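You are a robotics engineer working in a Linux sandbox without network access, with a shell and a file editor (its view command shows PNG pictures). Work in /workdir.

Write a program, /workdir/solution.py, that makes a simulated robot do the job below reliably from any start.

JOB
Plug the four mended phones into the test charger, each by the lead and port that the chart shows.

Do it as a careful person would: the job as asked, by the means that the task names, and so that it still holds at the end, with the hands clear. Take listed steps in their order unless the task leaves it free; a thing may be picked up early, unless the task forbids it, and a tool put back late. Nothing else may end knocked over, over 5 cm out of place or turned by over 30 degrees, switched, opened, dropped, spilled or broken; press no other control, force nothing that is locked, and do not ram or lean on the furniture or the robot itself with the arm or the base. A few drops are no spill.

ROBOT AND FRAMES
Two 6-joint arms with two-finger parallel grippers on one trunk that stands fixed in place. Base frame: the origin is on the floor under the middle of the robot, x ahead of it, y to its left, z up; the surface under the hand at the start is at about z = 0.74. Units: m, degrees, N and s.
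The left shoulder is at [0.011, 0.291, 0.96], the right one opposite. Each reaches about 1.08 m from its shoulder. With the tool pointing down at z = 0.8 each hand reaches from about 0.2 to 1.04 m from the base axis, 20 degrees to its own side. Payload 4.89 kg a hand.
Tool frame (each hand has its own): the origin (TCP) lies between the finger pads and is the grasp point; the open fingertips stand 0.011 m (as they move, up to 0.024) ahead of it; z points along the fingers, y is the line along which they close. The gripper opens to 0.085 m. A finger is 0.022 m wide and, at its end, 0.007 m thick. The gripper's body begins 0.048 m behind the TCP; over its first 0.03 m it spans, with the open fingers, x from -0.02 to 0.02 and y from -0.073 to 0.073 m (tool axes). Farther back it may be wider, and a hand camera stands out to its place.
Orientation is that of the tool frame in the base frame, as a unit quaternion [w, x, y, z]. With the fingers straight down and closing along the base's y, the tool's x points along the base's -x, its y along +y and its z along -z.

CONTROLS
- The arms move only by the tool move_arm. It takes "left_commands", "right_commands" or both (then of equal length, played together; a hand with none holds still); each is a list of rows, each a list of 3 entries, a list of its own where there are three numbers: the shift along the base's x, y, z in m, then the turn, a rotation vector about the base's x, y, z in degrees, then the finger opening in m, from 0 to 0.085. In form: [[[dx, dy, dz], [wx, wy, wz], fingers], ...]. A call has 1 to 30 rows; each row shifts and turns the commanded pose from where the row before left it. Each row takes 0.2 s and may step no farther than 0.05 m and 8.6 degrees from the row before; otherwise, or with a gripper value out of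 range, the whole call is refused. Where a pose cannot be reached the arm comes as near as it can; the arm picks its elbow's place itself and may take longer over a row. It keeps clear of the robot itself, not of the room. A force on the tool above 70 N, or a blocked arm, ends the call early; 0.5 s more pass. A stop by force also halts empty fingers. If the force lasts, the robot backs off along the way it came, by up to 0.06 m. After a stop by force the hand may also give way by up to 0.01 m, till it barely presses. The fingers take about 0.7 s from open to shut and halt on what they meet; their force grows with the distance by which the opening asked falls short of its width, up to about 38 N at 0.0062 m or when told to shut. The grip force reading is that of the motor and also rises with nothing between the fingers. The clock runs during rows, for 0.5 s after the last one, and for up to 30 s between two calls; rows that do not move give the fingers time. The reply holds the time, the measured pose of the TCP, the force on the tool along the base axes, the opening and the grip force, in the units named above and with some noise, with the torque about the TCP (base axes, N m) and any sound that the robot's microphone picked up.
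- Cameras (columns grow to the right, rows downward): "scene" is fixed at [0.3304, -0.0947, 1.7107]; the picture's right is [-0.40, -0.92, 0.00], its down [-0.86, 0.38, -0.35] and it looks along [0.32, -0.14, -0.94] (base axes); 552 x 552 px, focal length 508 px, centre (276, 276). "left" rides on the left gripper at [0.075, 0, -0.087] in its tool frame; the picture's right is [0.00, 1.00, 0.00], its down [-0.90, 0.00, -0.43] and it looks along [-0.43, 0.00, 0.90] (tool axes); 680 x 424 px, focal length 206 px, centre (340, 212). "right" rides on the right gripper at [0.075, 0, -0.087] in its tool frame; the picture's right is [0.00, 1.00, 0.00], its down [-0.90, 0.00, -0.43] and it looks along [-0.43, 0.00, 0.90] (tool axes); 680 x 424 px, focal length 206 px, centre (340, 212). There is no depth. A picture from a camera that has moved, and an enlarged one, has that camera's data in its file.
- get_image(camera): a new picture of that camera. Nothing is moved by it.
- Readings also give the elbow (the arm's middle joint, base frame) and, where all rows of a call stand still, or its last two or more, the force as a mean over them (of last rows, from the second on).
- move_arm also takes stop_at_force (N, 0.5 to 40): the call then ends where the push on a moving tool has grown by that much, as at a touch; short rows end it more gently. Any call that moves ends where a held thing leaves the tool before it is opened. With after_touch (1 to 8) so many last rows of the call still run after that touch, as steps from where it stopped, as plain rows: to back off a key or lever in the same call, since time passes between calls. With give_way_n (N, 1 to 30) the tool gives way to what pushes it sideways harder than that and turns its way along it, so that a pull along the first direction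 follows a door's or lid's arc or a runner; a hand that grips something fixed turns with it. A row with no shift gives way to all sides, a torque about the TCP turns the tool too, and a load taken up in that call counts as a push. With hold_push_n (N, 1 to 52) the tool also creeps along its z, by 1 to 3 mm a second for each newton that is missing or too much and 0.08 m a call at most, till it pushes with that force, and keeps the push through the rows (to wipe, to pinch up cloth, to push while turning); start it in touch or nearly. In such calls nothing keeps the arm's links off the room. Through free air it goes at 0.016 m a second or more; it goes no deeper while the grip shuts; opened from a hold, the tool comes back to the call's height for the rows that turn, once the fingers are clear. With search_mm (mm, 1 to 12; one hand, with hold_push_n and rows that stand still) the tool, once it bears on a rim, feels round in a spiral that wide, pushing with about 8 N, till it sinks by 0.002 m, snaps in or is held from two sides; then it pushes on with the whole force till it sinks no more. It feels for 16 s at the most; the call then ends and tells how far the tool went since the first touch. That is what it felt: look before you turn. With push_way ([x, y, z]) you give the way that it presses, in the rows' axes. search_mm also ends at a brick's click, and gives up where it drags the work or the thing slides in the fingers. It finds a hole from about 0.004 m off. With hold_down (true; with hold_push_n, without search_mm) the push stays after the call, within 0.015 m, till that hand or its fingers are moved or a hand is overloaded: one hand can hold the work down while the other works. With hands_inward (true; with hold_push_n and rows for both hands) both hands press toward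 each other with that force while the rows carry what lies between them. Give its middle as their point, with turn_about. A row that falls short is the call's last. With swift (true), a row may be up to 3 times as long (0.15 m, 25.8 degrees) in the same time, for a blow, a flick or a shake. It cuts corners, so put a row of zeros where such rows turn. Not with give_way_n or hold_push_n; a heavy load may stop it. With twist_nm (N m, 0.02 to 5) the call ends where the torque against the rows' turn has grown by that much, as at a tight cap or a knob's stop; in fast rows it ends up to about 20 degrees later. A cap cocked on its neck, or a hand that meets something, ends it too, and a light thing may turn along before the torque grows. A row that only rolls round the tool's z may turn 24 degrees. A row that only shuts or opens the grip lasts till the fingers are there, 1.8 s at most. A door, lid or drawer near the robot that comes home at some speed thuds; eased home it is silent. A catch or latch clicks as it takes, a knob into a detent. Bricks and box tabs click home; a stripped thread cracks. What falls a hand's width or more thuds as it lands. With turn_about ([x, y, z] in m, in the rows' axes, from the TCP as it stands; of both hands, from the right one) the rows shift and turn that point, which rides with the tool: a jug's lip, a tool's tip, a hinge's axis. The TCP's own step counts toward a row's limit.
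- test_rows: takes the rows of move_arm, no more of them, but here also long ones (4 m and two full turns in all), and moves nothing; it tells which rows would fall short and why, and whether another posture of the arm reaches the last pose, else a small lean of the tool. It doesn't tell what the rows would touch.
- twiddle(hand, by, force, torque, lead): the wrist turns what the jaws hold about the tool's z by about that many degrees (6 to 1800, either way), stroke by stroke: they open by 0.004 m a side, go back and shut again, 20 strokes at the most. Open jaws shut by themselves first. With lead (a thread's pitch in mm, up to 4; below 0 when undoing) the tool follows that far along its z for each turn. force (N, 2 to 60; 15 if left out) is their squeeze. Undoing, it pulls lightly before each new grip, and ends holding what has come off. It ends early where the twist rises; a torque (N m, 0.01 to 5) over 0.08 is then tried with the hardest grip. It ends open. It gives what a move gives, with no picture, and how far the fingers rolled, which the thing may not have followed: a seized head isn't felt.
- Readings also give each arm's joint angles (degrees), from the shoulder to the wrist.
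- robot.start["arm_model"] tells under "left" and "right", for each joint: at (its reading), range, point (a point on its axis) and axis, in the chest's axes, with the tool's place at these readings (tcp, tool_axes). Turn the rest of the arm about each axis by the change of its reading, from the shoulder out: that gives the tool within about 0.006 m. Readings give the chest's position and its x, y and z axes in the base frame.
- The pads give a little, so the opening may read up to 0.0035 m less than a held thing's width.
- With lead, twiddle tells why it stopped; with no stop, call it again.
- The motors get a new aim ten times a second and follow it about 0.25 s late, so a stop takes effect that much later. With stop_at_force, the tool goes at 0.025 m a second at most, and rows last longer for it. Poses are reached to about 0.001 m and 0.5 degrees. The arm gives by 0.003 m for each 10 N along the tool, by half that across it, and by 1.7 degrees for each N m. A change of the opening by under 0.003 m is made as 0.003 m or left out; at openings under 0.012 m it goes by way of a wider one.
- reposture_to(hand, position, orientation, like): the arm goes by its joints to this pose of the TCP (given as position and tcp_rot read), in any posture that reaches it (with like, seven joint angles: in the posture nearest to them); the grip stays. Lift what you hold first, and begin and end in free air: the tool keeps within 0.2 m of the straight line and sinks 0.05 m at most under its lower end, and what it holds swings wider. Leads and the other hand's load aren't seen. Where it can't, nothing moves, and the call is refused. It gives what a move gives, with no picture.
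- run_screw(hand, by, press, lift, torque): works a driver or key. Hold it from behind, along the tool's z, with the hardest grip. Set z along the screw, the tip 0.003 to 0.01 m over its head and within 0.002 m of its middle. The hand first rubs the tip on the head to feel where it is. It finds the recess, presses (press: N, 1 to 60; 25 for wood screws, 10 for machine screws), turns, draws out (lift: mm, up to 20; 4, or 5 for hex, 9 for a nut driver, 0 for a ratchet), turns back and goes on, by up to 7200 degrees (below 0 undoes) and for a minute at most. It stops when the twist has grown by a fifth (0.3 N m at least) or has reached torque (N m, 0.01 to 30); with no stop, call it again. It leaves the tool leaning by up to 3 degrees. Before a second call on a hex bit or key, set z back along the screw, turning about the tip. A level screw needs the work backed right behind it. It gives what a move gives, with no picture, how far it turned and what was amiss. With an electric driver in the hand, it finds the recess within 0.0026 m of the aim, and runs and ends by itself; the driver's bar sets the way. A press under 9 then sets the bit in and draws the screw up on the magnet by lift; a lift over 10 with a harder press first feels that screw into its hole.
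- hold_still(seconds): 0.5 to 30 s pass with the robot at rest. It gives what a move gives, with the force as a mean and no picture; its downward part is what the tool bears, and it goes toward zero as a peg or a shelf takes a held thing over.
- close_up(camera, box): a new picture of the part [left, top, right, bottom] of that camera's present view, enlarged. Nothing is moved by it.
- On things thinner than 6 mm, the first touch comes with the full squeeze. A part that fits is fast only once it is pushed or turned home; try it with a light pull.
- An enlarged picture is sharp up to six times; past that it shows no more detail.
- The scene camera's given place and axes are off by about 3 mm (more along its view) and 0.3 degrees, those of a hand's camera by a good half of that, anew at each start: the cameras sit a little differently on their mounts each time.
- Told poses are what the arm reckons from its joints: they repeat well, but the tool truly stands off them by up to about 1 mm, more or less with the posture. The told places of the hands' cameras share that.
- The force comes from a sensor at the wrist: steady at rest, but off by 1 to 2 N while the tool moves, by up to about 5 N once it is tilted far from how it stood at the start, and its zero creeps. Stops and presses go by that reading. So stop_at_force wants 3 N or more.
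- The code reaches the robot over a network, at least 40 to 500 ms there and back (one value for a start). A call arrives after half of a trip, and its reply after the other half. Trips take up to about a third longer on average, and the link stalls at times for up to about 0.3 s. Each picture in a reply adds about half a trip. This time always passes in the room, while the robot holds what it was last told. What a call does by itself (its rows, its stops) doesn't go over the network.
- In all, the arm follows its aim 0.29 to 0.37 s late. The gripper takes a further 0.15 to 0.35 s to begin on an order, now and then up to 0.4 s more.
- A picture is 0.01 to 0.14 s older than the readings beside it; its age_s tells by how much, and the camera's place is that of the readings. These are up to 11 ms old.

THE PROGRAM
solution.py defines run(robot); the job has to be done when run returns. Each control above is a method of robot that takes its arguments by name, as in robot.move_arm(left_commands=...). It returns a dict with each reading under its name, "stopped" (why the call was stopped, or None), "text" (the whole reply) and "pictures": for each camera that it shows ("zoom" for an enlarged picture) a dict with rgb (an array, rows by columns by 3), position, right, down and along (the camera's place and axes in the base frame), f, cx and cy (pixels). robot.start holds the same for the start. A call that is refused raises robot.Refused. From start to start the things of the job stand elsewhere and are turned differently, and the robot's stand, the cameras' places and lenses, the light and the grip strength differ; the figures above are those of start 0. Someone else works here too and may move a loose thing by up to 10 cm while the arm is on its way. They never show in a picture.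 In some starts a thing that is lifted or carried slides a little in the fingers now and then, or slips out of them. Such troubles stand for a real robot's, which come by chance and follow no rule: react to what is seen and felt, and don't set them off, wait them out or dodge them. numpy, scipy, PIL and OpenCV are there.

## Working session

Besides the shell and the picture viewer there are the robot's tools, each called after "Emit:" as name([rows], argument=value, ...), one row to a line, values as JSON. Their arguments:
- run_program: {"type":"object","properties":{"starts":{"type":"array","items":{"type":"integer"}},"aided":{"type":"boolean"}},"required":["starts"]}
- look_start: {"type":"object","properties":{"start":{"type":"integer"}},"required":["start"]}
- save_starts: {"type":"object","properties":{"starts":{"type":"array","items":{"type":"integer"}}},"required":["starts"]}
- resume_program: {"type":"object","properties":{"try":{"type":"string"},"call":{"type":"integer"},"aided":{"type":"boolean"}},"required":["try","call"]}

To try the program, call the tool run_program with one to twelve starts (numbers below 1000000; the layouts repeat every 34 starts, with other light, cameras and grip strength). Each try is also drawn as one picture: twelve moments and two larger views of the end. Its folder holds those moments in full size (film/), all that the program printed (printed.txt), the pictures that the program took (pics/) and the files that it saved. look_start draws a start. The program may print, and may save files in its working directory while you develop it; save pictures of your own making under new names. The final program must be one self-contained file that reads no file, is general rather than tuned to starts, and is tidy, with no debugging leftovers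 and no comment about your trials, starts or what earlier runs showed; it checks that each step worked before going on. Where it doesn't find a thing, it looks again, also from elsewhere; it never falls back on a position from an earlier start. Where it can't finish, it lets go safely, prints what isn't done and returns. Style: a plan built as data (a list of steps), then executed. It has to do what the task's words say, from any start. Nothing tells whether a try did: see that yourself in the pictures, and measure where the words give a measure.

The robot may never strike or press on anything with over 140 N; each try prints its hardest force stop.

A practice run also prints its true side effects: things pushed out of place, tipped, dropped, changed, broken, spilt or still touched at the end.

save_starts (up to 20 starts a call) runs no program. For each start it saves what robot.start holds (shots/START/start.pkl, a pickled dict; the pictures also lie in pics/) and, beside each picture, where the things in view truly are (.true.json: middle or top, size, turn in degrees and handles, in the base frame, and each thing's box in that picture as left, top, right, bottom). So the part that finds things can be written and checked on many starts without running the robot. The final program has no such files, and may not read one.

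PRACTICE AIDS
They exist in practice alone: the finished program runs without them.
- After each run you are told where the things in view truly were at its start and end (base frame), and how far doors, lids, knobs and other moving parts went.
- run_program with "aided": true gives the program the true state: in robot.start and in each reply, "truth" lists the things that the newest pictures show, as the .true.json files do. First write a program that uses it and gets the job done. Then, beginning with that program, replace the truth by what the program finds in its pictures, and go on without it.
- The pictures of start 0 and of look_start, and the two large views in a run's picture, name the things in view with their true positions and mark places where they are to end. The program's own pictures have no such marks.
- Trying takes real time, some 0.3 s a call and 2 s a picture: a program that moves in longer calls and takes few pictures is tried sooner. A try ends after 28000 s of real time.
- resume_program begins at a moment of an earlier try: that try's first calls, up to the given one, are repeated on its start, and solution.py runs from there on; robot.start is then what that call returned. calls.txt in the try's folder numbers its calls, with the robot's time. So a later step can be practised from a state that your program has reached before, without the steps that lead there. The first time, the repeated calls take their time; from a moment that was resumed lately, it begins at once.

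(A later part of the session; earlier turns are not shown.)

```bash
cd /workdir && cat src/f_grasp.py; cat dev.py; cat base.py; cat exp.py
```

```text
# ---------------------------------------------------------------- grasps

@dataclass
class Grasp:
    """Where the tool closes, from what opening, and how wide the thing between the fingers is."""
    pose: Pose
    opening: float
    width: float
    cost: float

    def backed_off(self, distance):
        return self.pose.shifted(-distance * self.pose.R[:, 2])


def hand_balls(opening):
    """Balls (x, y, z, radius) in the tool's frame that fill the hand; the fingertips' corners first."""
    half, tip = opening / 2, FINGER_WIDTH / 2
    finger = [(x * tip, half + y, FINGER_REACH, 0) for x in (-1, 1) for y in (0, 0.007)]
    linkage = [(x * 0.008, half + y, z, radius) for x in (-1, 1)
               for y, z, radius in ((0.005, 0.012, 0.004), (0.01, -0.002, 0.005), (0.022, -0.028, 0.009),
                                    (0.04, -0.05, 0.012), (0.048, -0.068, 0.012))]
    body = [(0, 0, -z, 0.043) for z in (0.09, 0.13, 0.17, 0.22, 0.27)] + [(0.081, 0, -0.1, 0.02), (-0.05, 0, -0.108, 0.026)]
    return np.array([(x, side * y, z, radius) for x, y, z, radius in finger + linkage for side in (-1, 1)] + body)


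class Workplace:
    """What the hand must keep clear of, as boxes about the charger."""

    def __init__(self, charger, phones):
        def box(low, high):
            return Box(charger.shifted(charger.R @ (np.add(low, high) / 2)), np.subtract(high, low))

        rack, _, top = charger.local(phones).mean(axis=0)
        table = -CHARGER_SIZE[2]
        self.table = charger.p[2] + table
        self.fixtures = [
            box((PORT_BEHIND_MIDDLE - 0.0305, -0.094, table), (0.0245 - PORT_BEHIND_MIDDLE, 0.094, 0)),
            box((-0.013, -0.112, table), (0.007, 0.112, table + 0.006)),
            box((rack - 0.028, -0.178, table), (rack + 0.028, 0.178, table + 0.006)),
            box((rack - 0.012, -0.165, table), (rack + 0.012, 0.165, table + 0.05)),
            box((rack - 0.007, -0.157, table), (rack + 0.007, 0.157, top)),
        ]
        self.surroundings = [
            box((rack + 0.06, -0.6, table), (0.6, 0.8, 0.4)),
            box((-0.21, 0.255, table), (0.05, 0.6, table + 0.008)),
            box((-0.21, 0.264, table), (0.05, 0.6, table + 0.032)),
            box((-1, -1, -1), (1, -0.44, 1)),
        ]

    def clearance(self, model, tool, joints, opening):
        """The least room about the hand and the wrist; the fingertips may touch the table."""
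        balls = hand_balls(opening)
        middles = np.vstack([tool.place(balls[:, :3]), model.forward(joints)[1][3:5]])
        radii = np.r_[balls[:, 3], 0.065, 0.06]
        return min(np.min(middles[8:, 2] - radii[8:]) - self.table + 0.002,
                   *(np.min(box.distance(middles) - radii) for box in self.fixtures + self.surroundings))


def in_the_way(tool, opening, points, radii):
    """How deep the closing fingers would cut into the nearest of these balls."""
    if len(points) == 0:
        return -0.01
    swept = Box(tool.shifted(tool.R[:, 2] * (FINGER_REACH - 0.03)), np.array([FINGER_WIDTH, opening + 0.015, 0.06]))
    return float(np.max(radii - swept.distance(points)))


def lowest_fingertip(tool, opening):
    return tool.place(hand_balls(opening)[:8, :3])[:, 2].min()


def best_grasp(grasps, model, workplace, points, radii):
    """The cheapest grasp that the arm can reach and that is free of fixtures and cords."""
    for grasp in grasps:
        grasp.cost += 1000 * max(in_the_way(grasp.pose, grasp.opening, points, radii) + 0.0015, 0)
    for grasp in sorted(grasps, key=lambda grasp: grasp.cost):
        if in_the_way(grasp.pose, grasp.opening, points, radii) > 0.0005:
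            continue
        grasp.pose, joints = model.nearest_roll(grasp.pose)
        if joints is None or workplace.clearance(model, grasp.pose, joints, grasp.opening) < 0.002:
            continue
        hover = grasp.backed_off(HOVER)
        joints = model.solve(hover)
        if joints is not None and workplace.clearance(model, hover, joints, grasp.opening) > 0.005:
            return grasp
    return None


def plugging_grasps(plug, table):
    """Grasps across a plug's width, from its cord's side, that leave its front free for the socket."""
    length, width, thickness = plug.shape.body
    grasps = []
    for over, skew, lean, room in product((0, 180), (0, -12, 12, -24, 24), plug.shape.leans, (0.012, 0.007)):
        frame = plug.pose @ Pose(np.zeros(3), turn(X, over + skew))
        orientation = tool_frame(0, 90 - lean, 180)
        corner = orientation @ [FINGER_WIDTH / 2, 0, FINGER_REACH]
        lowest = orientation @ [-FINGER_WIDTH / 2, 0, FINGER_REACH]
        tool = frame @ Pose(np.array([length / 2 - 0.003 - corner[0], 0, -thickness / 2 - 0.002 - lowest[2]]), orientation)
        lift = max(table - lowest_fingertip(tool, width + room), 0) / max(frame.R[2, 2], 0.05)
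        if lift < 0.0055:
            cost = (plug.shape.leans[0] - lean) / 4 + (skew / 12) ** 2 + 1000 * max(lift - 0.002, 0) + (room < 0.01)
            grasps.append(Grasp(tool.shifted(lift * frame.R[:, 2]), width + room, width, cost))
    return grasps


def pinches(place, direction, width, table, cost):
    """Grasps from above of something long that lies along this direction."""
    heading = heading_of(direction)
    grasps = []
    for way, lean in product((0, 180), (0, -20, 20)):
        orientation = tool_frame(heading + way, lean)
        tool = Pose(place - orientation[:, 2] * (FINGER_REACH - 0.005), orientation)
        tool = tool.shifted(Z * max(table - lowest_fingertip(tool, width), 0))
        grasps.append(Grasp(tool, width + 0.011, width, cost + abs(lean) / 10 + abs((heading + way + 180) % 360 - 180) / 180))
    return grasps


def cord_grasps(plug, points, radii, table):
    """Grasps of the cord near a plug."""
    cord = points[radii < 0.0028]
    rear = plug.pose.place([-plug.shape.body[0] / 2 - plug.shape.sleeve, 0, 0])
    place, direction, grasps = rear, -plug.pose.R[:, 0], []
    for count in range(14):
        near = cord[np.linalg.norm(cord - (place + 0.008 * direction), axis=1) < 0.005]
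        if len(near) < 2:
            place = place + 0.008 * direction
            continue
        direction, place = unit(direction + unit(near.mean(axis=0) - place)), near.mean(axis=0)
        if abs(direction[2]) < 0.8:
            grasps += pinches(place, direction, 2 * CORD_RADIUS, table, 0.4 * count)
    return grasps


import glob,pickle,sys,time,os,json
sys.path.insert(0,"/workdir")
src=''.join(open(f).read() for f in sorted(glob.glob('/workdir/src/*.py')))
open('/workdir/tmp/all_src.py','w').write(src)
exec(compile(src,'/workdir/tmp/all_src.py','exec'))
np.set_printoptions(precision=4, suppress=True, linewidth=170)
def LV(run,n,cal=None): return View(pickle.load(open(f'/workdir/runs/{run}/{n}.pkl','rb'))[0],cal or Calibration())
def paint(v):
    im=np.clip(v.rgb,0,255).astype(np.uint8)[:,:,::-1]//2
    for c,col in zip(LEAD_COLOURS,((0,255,255),(255,128,0),(0,140,255),(0,0,255))): im[v.masks[c]]=col
    return np.ascontiguousarray(im)
import numpy as np, cv2, pickle, os, time
from scipy.spatial.transform import Rotation as Rot
np.set_printoptions(precision=4, suppress=True, linewidth=160)

def quat_R(q): return Rot.from_quat([q[1],q[2],q[3],q[0]]).as_matrix()
def R_quat(R):
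    x,y,z,w=Rot.from_matrix(R).as_quat(); return [float(w),float(x),float(y),float(z)]
def rx(a): return Rot.from_euler('x',a,degrees=True).as_matrix()
def ry(a): return Rot.from_euler('y',a,degrees=True).as_matrix()
def rz(a): return Rot.from_euler('z',a,degrees=True).as_matrix()
DOWN=np.diag([-1.,1,-1])
class Dev:
    def __init__(s,robot):
        s.r=robot; s.last=robot.start; s.n=0
        s.w={h:min(0.085,robot.start[h+'_width']) for h in ('left','right')}
    def pose(s,h): return np.array(s.last[h+'_position']),quat_R(s.last[h+'_tcp_rot'])
    def go(s,h,p=None,R=None,w=None,step=0.04,turn=8,**kw):
        p0,R0=s.pose(h)
        p=p0 if p is None else np.array(p,float); R=R0 if R is None else R
        if w is not None: s.w[h]=w
        rv=np.degrees(Rot.from_matrix(R@R0.T).as_rotvec()); d=p-p0
        n=max(1,int(np.ceil(max(np.linalg.norm(d)/step,np.linalg.norm(rv)/turn))))
        rows=[[list(map(float,d/n)),list(map(float,rv/n)),s.w[h]]]*n
        for i in range(0,n,30):
            s.last=s.r.move_arm(**{h+'_commands':rows[i:i+30]},**kw)
            if s.last['stopped']: break
        p1,R1=s.pose(h)
        print('go',h,p,'err',p1-p,round(np.degrees(Rot.from_matrix(R1@R.T).magnitude()),2),'J',s.last[h+'_joint angles'],'F',s.last[h+'_wrist_force'],'w',s.last[h+'_width'],s.last['stopped'],list(s.last.get('pictures',{})))
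        return s.last
    def save(s,name,pic,extra=None):
        cv2.imwrite(name+'.png',pic['rgb'][:,:,::-1]); pickle.dump((pic,extra),open(name+'.pkl','wb'))
    def shot(s,cam,name):
        r=s.r.get_image(camera=cam); s.save(name,r['pictures'][cam],{k:v for k,v in r.items() if k!='pictures'}); s.view=r['pictures'][cam]; return s.view
    def zoom(s,cam,box,name):
        r=s.r.close_up(camera=cam,box=[int(b) for b in box]); s.save(name,r['pictures']['zoom'],{k:v for k,v in r.items() if k!='pictures'}); return r['pictures']['zoom']
    def zoom_at(s,cam,P,half,name):
        u,v=proj(s.view,P); H,W=s.view['rgb'].shape[:2]
        u=np.clip(u,half,W-half); v=np.clip(v,half,H-half)
        return s.zoom(cam,[u-half,v-half,u+half,v+half],name)
def proj(pic,P):
    d=np.asarray(P,float)-pic['position']; z=d@pic['along']
    return np.stack([pic['cx']+pic['f']*(d@pic['right'])/z,pic['cy']+pic['f']*(d@pic['down'])/z],-1)
def ray(pic,uv):
    uv=np.asarray(uv,float)
    return pic['along']+((uv[...,0:1]-pic['cx'])*pic['right']+(uv[...,1:2]-pic['cy'])*pic['down'])/pic['f']
def on_z(pic,uv,z):
    r=ray(pic,uv); return pic['position']+r*((z-pic['position'][2])/r[...,2:3])

class Kin:
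    def __init__(s,start,h):
        m=start['arm_model'][h]; keep=[0,1,3,4,5,6]
        C=np.array(start['chest axes']).T; o=np.array(start['chest position'])
        s.at=np.array(m['at'])[keep]; s.rng=np.array(m['range'])[keep]
        s.pt=np.array(m['point'])[keep]@C.T+o; s.ax=np.array(m['axis'])[keep]@C.T
        s.ax/=np.linalg.norm(s.ax,axis=1)[:,None]
        s.tcp=C@np.array(m['tcp'])+o; s.R=Rot.from_matrix(C@np.array(m['tool_axes']).T).as_matrix()
    def fk(s,q):
        R=np.eye(3); t=np.zeros(3); pts=[]; axs=[]
        Rs=Rot.from_rotvec(s.ax*np.radians(q-s.at)[:,None]).as_matrix()
        for i in range(6):
            pts.append(R@s.pt[i]+t); axs.append(R@s.ax[i])
            t=t+R@(s.pt[i]-Rs[i]@s.pt[i]); R=R@Rs[i]
        return R@s.tcp+t,R@s.R,np.array(pts),np.array(axs)
    def ik(s,p,R,q):
        q=np.array(q,float)
        for _ in range(40):
            p1,R1,pts,axs=s.fk(q)
            e=np.r_[p-p1,0.3*Rot.from_matrix(R@R1.T).as_rotvec()]
            if np.linalg.norm(e)<1e-4: return q
            J=np.r_[np.cross(axs,p1-pts).T,0.3*axs.T]
            dq=J.T@np.linalg.solve(J@J.T+1e-5*np.eye(6),e)
            q=q+np.degrees(dq*min(1,0.35/np.abs(dq).max()))
        return None
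def tool(yaw,tilt,roll=0):
    return rz(yaw)@ry(-tilt)@DOWN@rz(roll)
def truth(d,name):
    for t in d.last.get('truth',[]) if isinstance(d.last.get('truth'),list) else d.last['truth']['things']:
        if t['name']==name: return t
def obs(d,name,c=(0.68,-0.16,0.78),half=90):
    d.view=d.r.start['pictures']['scene']
    d.zoom_at('scene',c,half,name+'_s')
    d.zoom('left',[170,40,510,252],name+'_l')
def path(d,h,poses,**kw):
    p0,R0=d.pose(h); rows=[]
    for p,R in poses:
        p=np.array(p,float)
        rv=np.degrees(Rot.from_matrix(R@R0.T).as_rotvec()); dd=p-p0
        n=max(1,int(np.ceil(max(np.linalg.norm(dd)/0.03,np.linalg.norm(rv)/8))))
        rows+=[[list(map(float,dd/n)),list(map(float,rv/n)),d.w[h]]]*n
        p0,R0=p,R
    for i in range(0,len(rows),30):
        d.last=d.r.move_arm(**{h+'_commands':rows[i:i+30]},**kw)
        if d.last['stopped']: break
    p1,R1=d.pose(h)
    print('path',h,p0,'err',p1-p0,round(np.degrees(Rot.from_matrix(R1@R0.T).magnitude()),2),'J',d.last[h+'_joint angles'],'F',d.last[h+'_wrist_force'],'w',d.last[h+'_width'],d.last['stopped'])
class Hand:
    """experiment helper: tracks the commanded pose, joint-space orientation paths"""
    def __init__(s,d,h):
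        s.d=d; s.h=h; s.K=Kin(d.r.start,h); s.p,s.R=d.pose(h)
    def q(s): return np.array(s.d.last[s.h+'_joint angles'])[[0,1,3,4,5,6]]
    def to(s,p=None,R=None,w=None,step=0.04,spin=None,**kw):
        d=s.d; p=s.p if p is None else np.array(p,float); R=s.R if R is None else R
        if w is not None: d.w[s.h]=w
        ang=np.degrees(Rot.from_matrix(R@s.R.T).magnitude())
        if ang>20:
            q0=s.q(); q1=s.K.ik(p,R,q0)
            if q1 is None: q1=s.K.ik(p,R,np.r_[q0[:3],100,90,0])
            q1[5]=(q1[5]+180)%360-180
            n=int(np.ceil(max(np.abs(q1-q0)[3:].sum()/8,ang/7,np.linalg.norm(p-s.p)/step)))
            Rs=[s.K.fk(q0+(q1-q0)*k/n)[1] for k in range(1,n)]+[R]
        else:
            n=max(1,int(np.ceil(max(ang/7,np.linalg.norm(p-s.p)/step))))
            rv=Rot.from_matrix(R@s.R.T).as_rotvec(); Rs=[Rot.from_rotvec(rv*k/n).as_matrix()@s.R for k in range(1,n+1)]
        rows=[];R0=s.R
        for R1 in Rs:
            rv=np.degrees(Rot.from_matrix(R1@R0.T).as_rotvec()); m=int(np.ceil(max(np.linalg.norm(rv)/8.5,1e-9)))
            rows+=[[list(map(float,(p-s.p)/n/m)),list(map(float,rv/m)),d.w[s.h]]]*m; R0=R1
        s.p,s.R=p,R
        for i in range(0,len(rows),30):
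            d.last=d.r.move_arm(**{s.h+'_commands':rows[i:i+30]},**kw)
            if d.last['stopped']: break
        p1,R1=d.pose(s.h); e=np.linalg.norm(p1-p); a=np.degrees(Rot.from_matrix(R1@R.T).magnitude())
        if d.last['stopped'] or e>0.003 or a>2:
            log('to',s.h,p,'err',p1-p,round(a,1),d.last['stopped'],s.q()); s.p,s.R=p1,R1
        return d.last
def log(*a):
    with open('log.txt','a') as f: print(*a,file=f)
CAM=np.array([0.075,0,-0.087])
def look(T,R,dist):
    v=R@np.array([-0.1,0,0.995]); return np.array(T)-dist*v-R@CAM
def run(robot):
    d=Dev(robot); L=Hand(d,'left'); H=Hand(d,'right')
    t=truth(d,'slim yellow plug')
    S=np.array([0.803,-0.124,0.886])
    L.to([0.80,0.10,0.96],tool(-90,72))
    yaw=t['yaw']+90; dv=rz(yaw)@[1,0,0]
    TH=15; s,c=np.sin(np.radians(TH)),np.cos(np.radians(TH))
    body=np.array(t['centre'])+0.00075*dv
    back_=0.0015+0.024*s
    p=body-back_*dv; p[2]=0.769
    R=tool(yaw,TH,180)
    H.to([0.55,-0.15,0.95],tool(0,30))
    H.to(p+[0,0,0.12],R,w=0.024); H.to(p)
    H.to(p-[0,0,0.008],step=0.0007,stop_at_force=3); r=robot.hold_still(seconds=0.5); log('touch',r['right_position'],r['right_mean force']); d.last=r
    H.p,H.R=d.pose('right'); H.to(H.p+[0,0,0.0008]); H.to(w=0.0); r=robot.hold_still(seconds=0.5); log('w',r['right_width'],r['right_position'],r['right_mean force'],r['right_grip_force'])
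    pg=np.array(r['right_position'])
    Ri=tool(0,90-TH)
    off=np.array([pg[2]-0.744,0,-((body-pg)@dv+0.01175+0.0065)]); log('off',off)   # tip from TCP
    H.to([0.60,-0.12,0.9]); H.to([0.62,-0.12,0.98],tool(0,30)); H.to(R=Ri)
    H.to(S-off+[0,0,0.04]); H.to(S-off+[0,0,0.01])
    def state(n,wait=0.5):
        r=robot.hold_still(seconds=wait) if wait else d.last; d.last=r
        p1,R1=d.pose('right')
        log(n,'tip mm',((p1+R1@Ri.T@off-S)*1000).round(1),'rot',np.degrees(Rot.from_matrix(R1@Ri.T).as_rotvec()).round(1),'F',r.get('right_mean force',r['right_wrist_force']),r['right_moment'],r['right_width'],r.get('heard'))
    state('free0',0); state('free1'); state('free2'); state('free3',2); log(H.q())
    d.view=d.shot('left','l0')
    u,v=proj(d.view,S+[0,0,0.01]); box=[u-56,v-36,u+57,v+35]
    def see(n): d.zoom('left',box,n+'_l')
    see('a'); d.zoom('right',[284,170,397,241],'a_r')
    for k in range(4): H.to(H.p+[0.0003,0,0]); state('x+.3',0)
    for k in range(4): H.to(H.p-[0.0003,0,0]); state('x-.3',0)
    for k in range(4): H.to(H.p+[0,0.0003,0]); state('y+.3',0)
    for k in range(4): H.to(H.p-[0,0.0003,0]); state('y-.3',0)
    for dx,dy in [(0,0),(1,0),(2,0),(-1,0),(-2,0),(0,1),(0,2),(0,-1),(0,-2)]:
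        a=S-off+[dx/1000,dy/1000,0.003]
        H.to(a); state(f'at {dx} {dy}',0); H.to(a-[0,0,0.006],step=0.002); state('   down',0); H.to(a)
    see('b')
    def back():
        H.p,H.R=d.pose('right'); r=H.to(H.p+[0,0,0.02],step=0.004); log('  out',r.get('heard')); H.to(S-off+[0,0,0.01],Ri)
    for k,(dx,dy,ta,F) in enumerate([(0.0015,0.001,1,18),(-0.0015,-0.0015,1,18)]):
        H.to(S-off+[dx,dy,0.002],Ri)
        kw=dict(turn_about=list(map(float,off))) if ta else {}
        r=robot.move_arm(right_commands=[[[0,0,0],[0,0,0],0.0]]*10,hold_push_n=F,push_way=[0,0,-1],search_mm=3,**kw); d.last=r
        log('search',dx,dy,ta,F,r.get('heard'),r['stopped'],r['time'],r['text'][-300:].replace('\n',' | ')); state(' ->'); see(f's{k}')
        back(); see(f'o{k}')
    d.zoom('right',[284,170,397,241],'z_r')
```

View /workdir/start0/pics/000_scene.png

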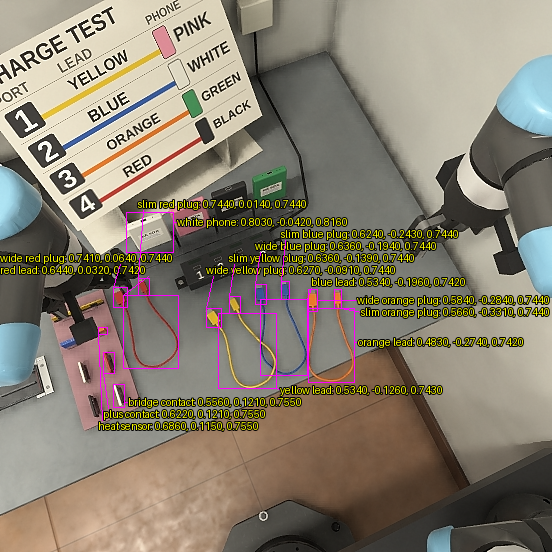

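```bash
cd /workdir && ls runs runs/011_start0 runs/010_start0 runs/008_start1 tmp; cat runs/011_start0/log.txt | head -70; cat grid.py
```

```text
runs:
002_start1
004_start0
005_start0
006_start0
007_start0
008_start1
008_start10
008_start12
008_start15
008_start20
008_start21
008_start24
008_start28
008_start3
008_start31
008_start32
008_start5
009_start0
010_start0
011_start0

runs/008_start1:
C.pkl
cal0.pkl
cal0.png
cal1.pkl
cal1.png
cal2.pkl
cal2.png
cal3.pkl
cal3.png
cal4.pkl
cal4.png
calls.txt
chart.pkl
chart.png
film
film.png
over.pkl
over.png
over2.pkl
over2.png
pics
printed.txt
solution.py
truth0.pkl

runs/010_start0:
a_l.pkl
a_l.png
a_r.pkl
a_r.png
calls.txt
film
film.png
l0.pkl
l0.png
log.txt
o0_l.pkl
o0_l.png
o1_l.pkl
o1_l.png
o2_l.pkl
o2_l.png
o3_l.pkl
o3_l.png
pics
printed.txt
s0_l.pkl
s0_l.png
s1_l.pkl
s1_l.png
s2_l.pkl
s2_l.png
s3_l.pkl
s3_l.png
solution.py
z_r.pkl
z_r.png

runs/011_start0:
a_l.pkl
a_l.png
a_r.pkl
a_r.png
b_l.pkl
b_l.png
calls.txt
film
film.png
l0.pkl
l0.png
log.txt
o0_l.pkl
o0_l.png
o1_l.pkl
o1_l.png
pics
printed.txt
s0_l.pkl
s0_l.png
s1_l.pkl
s1_l.png
solution.py
z_r.pkl
z_r.png

tmp:
a.png
all_src.py
b.png
cals.pkl
g.png
k.py
m_left_0.png
m_left_12.png
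m_left_24.png
m_scene_0.png
m_scene_18.png
m_scene_27.png
m_scene_9.png
meas.py
mont.py
mounts.pkl
ov.png
ov2.png
t1.py
t2.py
t3.py
t4.py
to right [ 0.6291 -0.1395  0.761 ] err [-0.0015 -0.      0.0049] 0.2 stopped in row 8 (right hand): the force on the tool changed by as much as was asked; the commanded pose now lies on the row's line, as far along as the tool got [  15.2   36.1  111.1  161.9   92.9 -169. ]
touch [0.6276, -0.1395, 0.7659] [0.38, 0.48, -0.02]
w 0.0132 [0.6276, -0.1398, 0.7668] [0.46, 0.57, -0.26] 37.8
off [ 0.0228  0.     -0.0274]
free0 tip mm [ 0.6 -0.6 10.9] rot [-0.2  0.3  0.1] F [1.7, 0.5, -0.6] [-0.02, 0.09, -0.07] 0.0132 None
free1 tip mm [ 0.5 -0.7 11.1] rot [-0.2  0.3  0.1] F [1.63, 0.43, -0.65] [-0.02, 0.1, -0.07] 0.0132 None
free2 tip mm [ 0.5 -0.7 11. ] rot [-0.2  0.3  0.1] F [1.67, 0.47, -0.65] [-0.03, 0.06, -0.06] 0.0132 None
free3 tip mm [ 0.5 -0.8 11. ] rot [-0.2  0.3  0.1] F [1.72, 0.44, -0.65] [-0.02, 0.09, -0.06] 0.0132 None
[ 17.6  50.5  99.1 223.6 106.8   4.6]
x+.3 tip mm [ 0.5 -0.7 11. ] rot [-0.2  0.3  0.1] F [2.0, 0.7, -1.0] [-0.03, 0.06, -0.09] 0.0132 None
x+.3 tip mm [ 1.2  0.1 10.8] rot [-0.2  0.3  0.1] F [1.5, 0.5, -0.9] [-0.02, 0.02, -0.07] 0.0132 None
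x+.3 tip mm [ 1.2  0.1 10.8] rot [-0.2  0.3  0.1] F [1.7, 0.2, -0.9] [-0.01, 0.01, -0.02] 0.0132 None
x+.3 tip mm [ 2.1 -0.5 10.7] rot [-0.2  0.3  0.1] F [1.5, 0.7, -0.7] [-0.01, 0.05, -0.1] 0.0132 None
x-.3 tip mm [ 2.1 -0.5 10.7] rot [-0.2  0.3  0.1] F [1.1, 0.7, -0.9] [-0.01, 0.01, -0.1] 0.0132 None
x-.3 tip mm [ 1.2  0.1 10.9] rot [-0.2  0.3  0.1] F [2.2, 0.3, -0.8] [0.0, 0.06, -0.03] 0.0132 None
x-.3 tip mm [ 1.2  0.  10.8] rot [-0.2  0.3  0.1] F [1.7, 0.5, -0.9] [-0.01, 0.01, -0.06] 0.0132 None
x-.3 tip mm [ 1.2  0.  10.8] rot [-0.2  0.3  0.1] F [1.8, 0.1, -0.9] [0.0, 0.03, -0.01] 0.0132 None
y+.3 tip mm [ 1.2  0.  10.8] rot [-0.2  0.3  0.1] F [1.5, 0.4, -1.0] [0.0, 0.0, -0.05] 0.0132 None
y+.3 tip mm [ 1.2  0.  10.8] rot [-0.2  0.3  0.1] F [1.7, 0.5, -0.8] [-0.01, 0.03, -0.05] 0.0129 None
y+.3 tip mm [ 0.2  0.5 10.7] rot [-0.2  0.3  0.1] F [2.0, 0.3, -1.2] [0.0, -0.02, -0.04] 0.0129 None
y+.3 tip mm [ 0.6  1.3 10.6] rot [-0.2  0.3  0.1] F [1.7, 0.0, -1.0] [0.0, 0.01, -0.01] 0.0129 None
y-.3 tip mm [ 0.3  0.4 10.5] rot [-0.2  0.3  0.1] F [1.8, 0.1, -0.9] [-0.01, 0.02, -0.03] 0.0129 None
y-.3 tip mm [ 0.3  0.4 10.5] rot [-0.2  0.3  0.1] F [1.7, 0.1, -0.7] [0.0, 0.05, -0.03] 0.0129 None
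y-.3 tip mm [ 0.3  0.4 10.5] rot [-0.2  0.3  0.1] F [1.9, 0.1, -1.0] [0.0, 0.02, -0.03] 0.0129 None
y-.3 tip mm [ 1.  -0.1 10.6] rot [-0.2  0.3  0.1] F [1.3, 0.5, -0.4] [-0.03, 0.07, -0.08] 0.0129 None
at 0 0 tip mm [ 1.2 -0.2  3.7] rot [-0.2  0.3  0.1] F [1.6, 0.4, -0.6] [0.0, 0.06, -0.05] 0.0129 None
   down tip mm [ 0.7  0.1 -0.9] rot [-0.1 -0.   0.2] F [1.1, 0.7, 3.5] [-0.01, -0.07, -0.08] 0.0129 None
at 1 0 tip mm [ 1.7 -0.6  3.1] rot [-0.1  0.1  0.2] F [1.8, 0.6, -1.5] [-0.01, -0.04, -0.1] 0.0129 None
   down tip mm [ 1.6 -0.6 -0.2] rot [-0.1 -0.2  0.2] F [1.3, 0.8, 3.7] [-0.05, -0.06, -0.11] 0.0129 None
at 2 0 tip mm [2.7 0.1 3. ] rot [-0.1  0.1  0.2] F [1.3, 0.7, -1.0] [-0.03, -0.03, -0.09] 0.0129 None
   down tip mm [ 2.7 -0.2 -0.3] rot [-0.1 -0.2  0.2] F [1.6, 0.3, 3.6] [-0.04, -0.05, -0.04] 0.0129 None
at -1 0 tip mm [ 0.1 -0.3  3.7] rot [-0.1  0.1  0.2] F [1.9, 0.6, -1.5] [0.0, -0.05, -0.08] 0.0129 None
   down tip mm [-0.2 -0.4 -0.7] rot [-0.1 -0.3  0.1] F [1.3, 0.2, 3.8] [-0.01, -0.1, -0.03] 0.0129 None
at -2 0 tip mm [-1.5  0.1  3.1] rot [-0.1  0.1  0.2] F [1.4, 0.8, -1.6] [-0.02, -0.07, -0.11] 0.0129 None
   down tip mm [-1.6 -0.1 -0.5] rot [-0.1 -0.2  0.1] F [1.9, 0.5, 3.6] [0.0, -0.09, -0.03] 0.0129 None
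at 0 1 tip mm [0.4 0.4 3.2] rot [-0.1  0.1  0.2] F [1.6, 0.5, -1.0] [-0.03, -0.01, -0.08] 0.0129 None
   down tip mm [ 0.3  0.9 -0.8] rot [-0.1 -0.3  0.1] F [0.9, 0.8, 4.3] [-0.02, -0.08, -0.09] 0.0129 None
at 0 2 tip mm [0.7 2.  3.2] rot [-0.1  0.1  0.2] F [1.5, 0.9, -1.5] [-0.02, -0.07, -0.14] 0.0129 None
   down tip mm [ 0.7  2.  -0.7] rot [-0.  -0.2  0.3] F [1.5, 0.4, 3.5] [-0.01, -0.08, -0.06] 0.0129 None
at 0 -1 tip mm [ 0.3 -1.5  3.5] rot [-0.1  0.1  0.2] F [1.7, 0.8, -1.5] [-0.04, -0.08, -0.1] 0.0129 None
   down tip mm [ 0.  -1.3 -0. ] rot [-0.1 -0.3  0.1] F [1.4, 1.1, 3.3] [-0.06, -0.15, -0.15] 0.0129 None
at 0 -2 tip mm [ 0.5 -1.7  2.8] rot [-0.1  0.1  0.2] F [1.2, 1.1, -1.7] [-0.01, -0.11, -0.15] 0.0129 None
   down tip mm [ 0.5 -2.6 -0.2] rot [-0.1 -0.2  0.1] F [1.6, 0.5, 3.2] [-0.02, -0.1, -0.08] 0.0129 None
search 0.0015 0.001 1 18 None None 120.6 .3, 4.6] | right_elbow: [0.3789, -0.307, 1.2171] | right joints allow a turn about the tool's z of: [170.0, -180.0] | the right tool went since the first touch: [-0.0048, 0.0024, -0.0022] | chest position: [-0.0002, -0.0002, 0.96] | chest axes: [[1.0, 0.0, 0.0002], [0.0, 1.0, 0.0001], [-0.0002, -0.0001, 1.0]]
 -> tip mm [-2.5  3.1 -2.3] rot [-0.2 -0.8 -0.5] F [3.5, -4.79, 6.92] [-0.14, -0.26, -0.16] 0.0129 None
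to right [ 0.7773 -0.1206  0.9308] err [-0.0003  0.0022 -0.005 ] 1.1 None [ 18.4  50.5  99.1 223.7 107.7   5. ]
  out None
search -0.0015 -0.0015 1 18 snap stopped in row 10 (right hand): it sank and bears again, or is held from two sides; the commanded pose is now the measured one 141.7  since the first touch: [0.0004, 0.0034, -0.0068] | chest position: [-0.0002, -0.0001, 0.96] | chest axes: [[1.0, 0.0, 0.0001], [0.0, 1.0, 0.0], [-0.0001, 0.0, 1.0]] | heard: snap | stopped in row 10 (right hand): it sank and bears again, or is held from two sides; the commanded pose is now the measured one
 -> tip mm [-1.4  0.9 -6.5] rot [ 0.1 -1.2 -0.5] F [1.62, 1.25, -0.18] [-0.03, 0.06, -0.12] 0.0129 None
  out None
import sys,cv2,numpy as np
out,nc=sys.argv[1],int(sys.argv[2]); fs=sys.argv[3:]
ims=[cv2.imread(f) for f in fs]
H=max(i.shape[0] for i in ims); W=max(i.shape[1] for i in ims)
nr=-(-len(ims)//nc); G=np.zeros((nr*H,nc*W,3),np.uint8)
for k,(im,f) in enumerate(zip(ims,fs)):
    cv2.putText(im,f.split('/')[-1][:-4],(4,16),0,0.55,(0,255,255),1)
    G[k//nc*H:k//nc*H+im.shape[0],k%nc*W:k%nc*W+im.shape[1]]=im
cv2.imwrite(out,G)
```

```bash
cd /workdir && python3 grid.py tmp/g.png 2 runs/011_start0/l0.png runs/011_start0/a_l.png runs/011_start0/a_r.png runs/011_start0/s1_l.png; cat tmp/t4.py; cat tmp/t3.py | head -50; cat runs/008_start1/solution.py | tail -30
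```

```text
exec(open('/workdir/dev.py').read())
M=pickle.load(open('tmp/mounts.pkl','rb')); ims=[]; CAL={}
for run in sorted(M):
    C=pickle.load(open(f'runs/{run}/C.pkl','rb')); ch=Pose(C,np.eye(3))
    g=colour_gains(LV(run,'over'),ch); cal=Calibration(M[run],g); CAL[run]=cal
    socks=C+[[0.078,y,0.11] for y in (0.123,0.041,-0.041,-0.123)]
    print(run,g.round(2),read_chart(LV(run,'chart',cal),ch),phone_colours(LV(run,'cal0',cal),ch,socks))
    ims.append(paint(LV(run,'over2',cal)))
pickle.dump({k:(c.mount,c.gains) for k,c in CAL.items()},open('tmp/cals.pkl','wb'))
cv2.imwrite('tmp/a.png',np.vstack([np.hstack(ims[i:i+3]) for i in range(0,12,3)]))
exec(open('/workdir/dev.py').read())
from base import Kin
st=pickle.load(open('shots/0/start.pkl','rb')); K=Kin(st,'right'); print(K.rng)
ims=[]
for run,n,T,w in (('009_start0','h0',Pose(np.array([.62,-.12,.92]),tool_frame(0,0)),.02),('009_start0','h1',Pose(np.array([.62,-.12,.92]),tool_frame(90,0)),.02),('011_start0','l0',Pose(np.array([.7807,-.1247,.9244]),tool_frame(0,75)),.013),('011_start0','a_l',Pose(np.array([.7807,-.1247,.9244]),tool_frame(0,75)),.013)):
    pic,r=pickle.load(open(f'runs/{run}/{n}.pkl','rb')); v=View(pic)
    S=[]
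    for s in (-1,1):
        for x in (-1,1):
            S+=[(x*.011,s*(w/2+.0035),.024,.0005),(x*.008,s*(w/2+.010),-.002,.005),(x*.008,s*(w/2+.022),-.028,.009),(x*.008,s*(w/2+.04),-.05,.012)]
    S+=[(0,0,-.085,.04),(0,0,-.125,.042),(0,0,-.17,.042),(0,0,-.22,.045),(.081,0,-.1,.021),(-.052,0,-.108,.026)]
    S=np.array(S); P=T.place(S[:,:3]); rad=list(S[:,3])
    _,_,pts,axs=K.fk(K.ik(T.p,T.R,[10,33,79,150,90,10])); print(T.local(pts).round(3)[3:],(axs@T.R).round(2)[3:])
    P=np.vstack([P,pts[3:]]); rad+=[.06]*3
    k=4 if n!='a_l' else 1
    im=cv2.resize(v.rgb[:,:,::-1],None,fx=k,fy=k,interpolation=cv2.INTER_CUBIC); im=np.clip(im*1.5,0,255).astype(np.uint8)
    for p,r_ in zip(P,rad):
        u=(v.project(p)+.5)*k; cv2.circle(im,tuple(u.astype(int).tolist()),int(max(1,k*r_*v.f/v.camera.local(p)[2])),(0,0,255),1)
    c=((v.project(T.place([0,0,-.16]))*k).astype(int)) if k>1 else (340,212)
    im=cv2.copyMakeBorder(im,400,400,400,400,0); ims.append(im[c[1]+400-330:c[1]+400+330,c[0]+400-400:c[0]+800][::-1,::-1])
cv2.imwrite('tmp/a.png',np.vstack([np.hstack(ims[:2]),np.hstack(ims[2:])]))
    p0,R0=d.pose(h); rows=[]
    for p,R in poses:
        p=np.array(p,float)
        rv=np.degrees(Rot.from_matrix(R@R0.T).as_rotvec()); dd=p-p0
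        n=max(1,int(np.ceil(max(np.linalg.norm(dd)/0.03,np.linalg.norm(rv)/8))))
        rows+=[[list(map(float,dd/n)),list(map(float,rv/n)),d.w[h]]]*n
        p0,R0=p,R
    for i in range(0,len(rows),30):
        d.last=d.r.move_arm(**{h+'_commands':rows[i:i+30]},**kw)
        if d.last['stopped']: break
    p1,R1=d.pose(h)
    print('path',h,p0,'err',p1-p0,round(np.degrees(Rot.from_matrix(R1@R0.T).magnitude()),2),'J',d.last[h+'_joint angles'],'F',d.last[h+'_wrist_force'],'w',d.last[h+'_width'],d.last['stopped'])
CAM=np.array([0.075,0,-0.087])
def look(T,R,dist):
    v=R@np.array([-0.1,0,0.995]); return np.array(T)-dist*v-R@CAM
def run(robot):
    d=Dev(robot)
    pickle.dump(robot.start['truth'],open('truth0.pkl','wb'))
    C=np.array(truth(d,'plus contact')['centre'])+[0.103,-0.286,0.021]
    pickle.dump(C,open('C.pkl','wb'))
    d.go('left',[0.45,0.35,1.1])
    d.go('right',[0.72,-0.21,1.06],DOWN)
    d.shot('right','over'); d.zoom('right',[170,30,510,242],'over2')
    d.go('right',[0.62,-0.2,1.1],tool(0,70))
    d.shot('right','chart')
    T=C+[0.045,0,0.06]
    for k,R in enumerate([tool(0,35),tool(0,0),tool(0,0,70),tool(0,25,140),tool(0,10,-70)]):
        if k==4: d.go('right',look(T,tool(0,0),0.27),tool(0,0))
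        d.go('right',look(T,R,0.27),R)
        d.zoom('right',[170,35,510,247],f'cal{k}')
```

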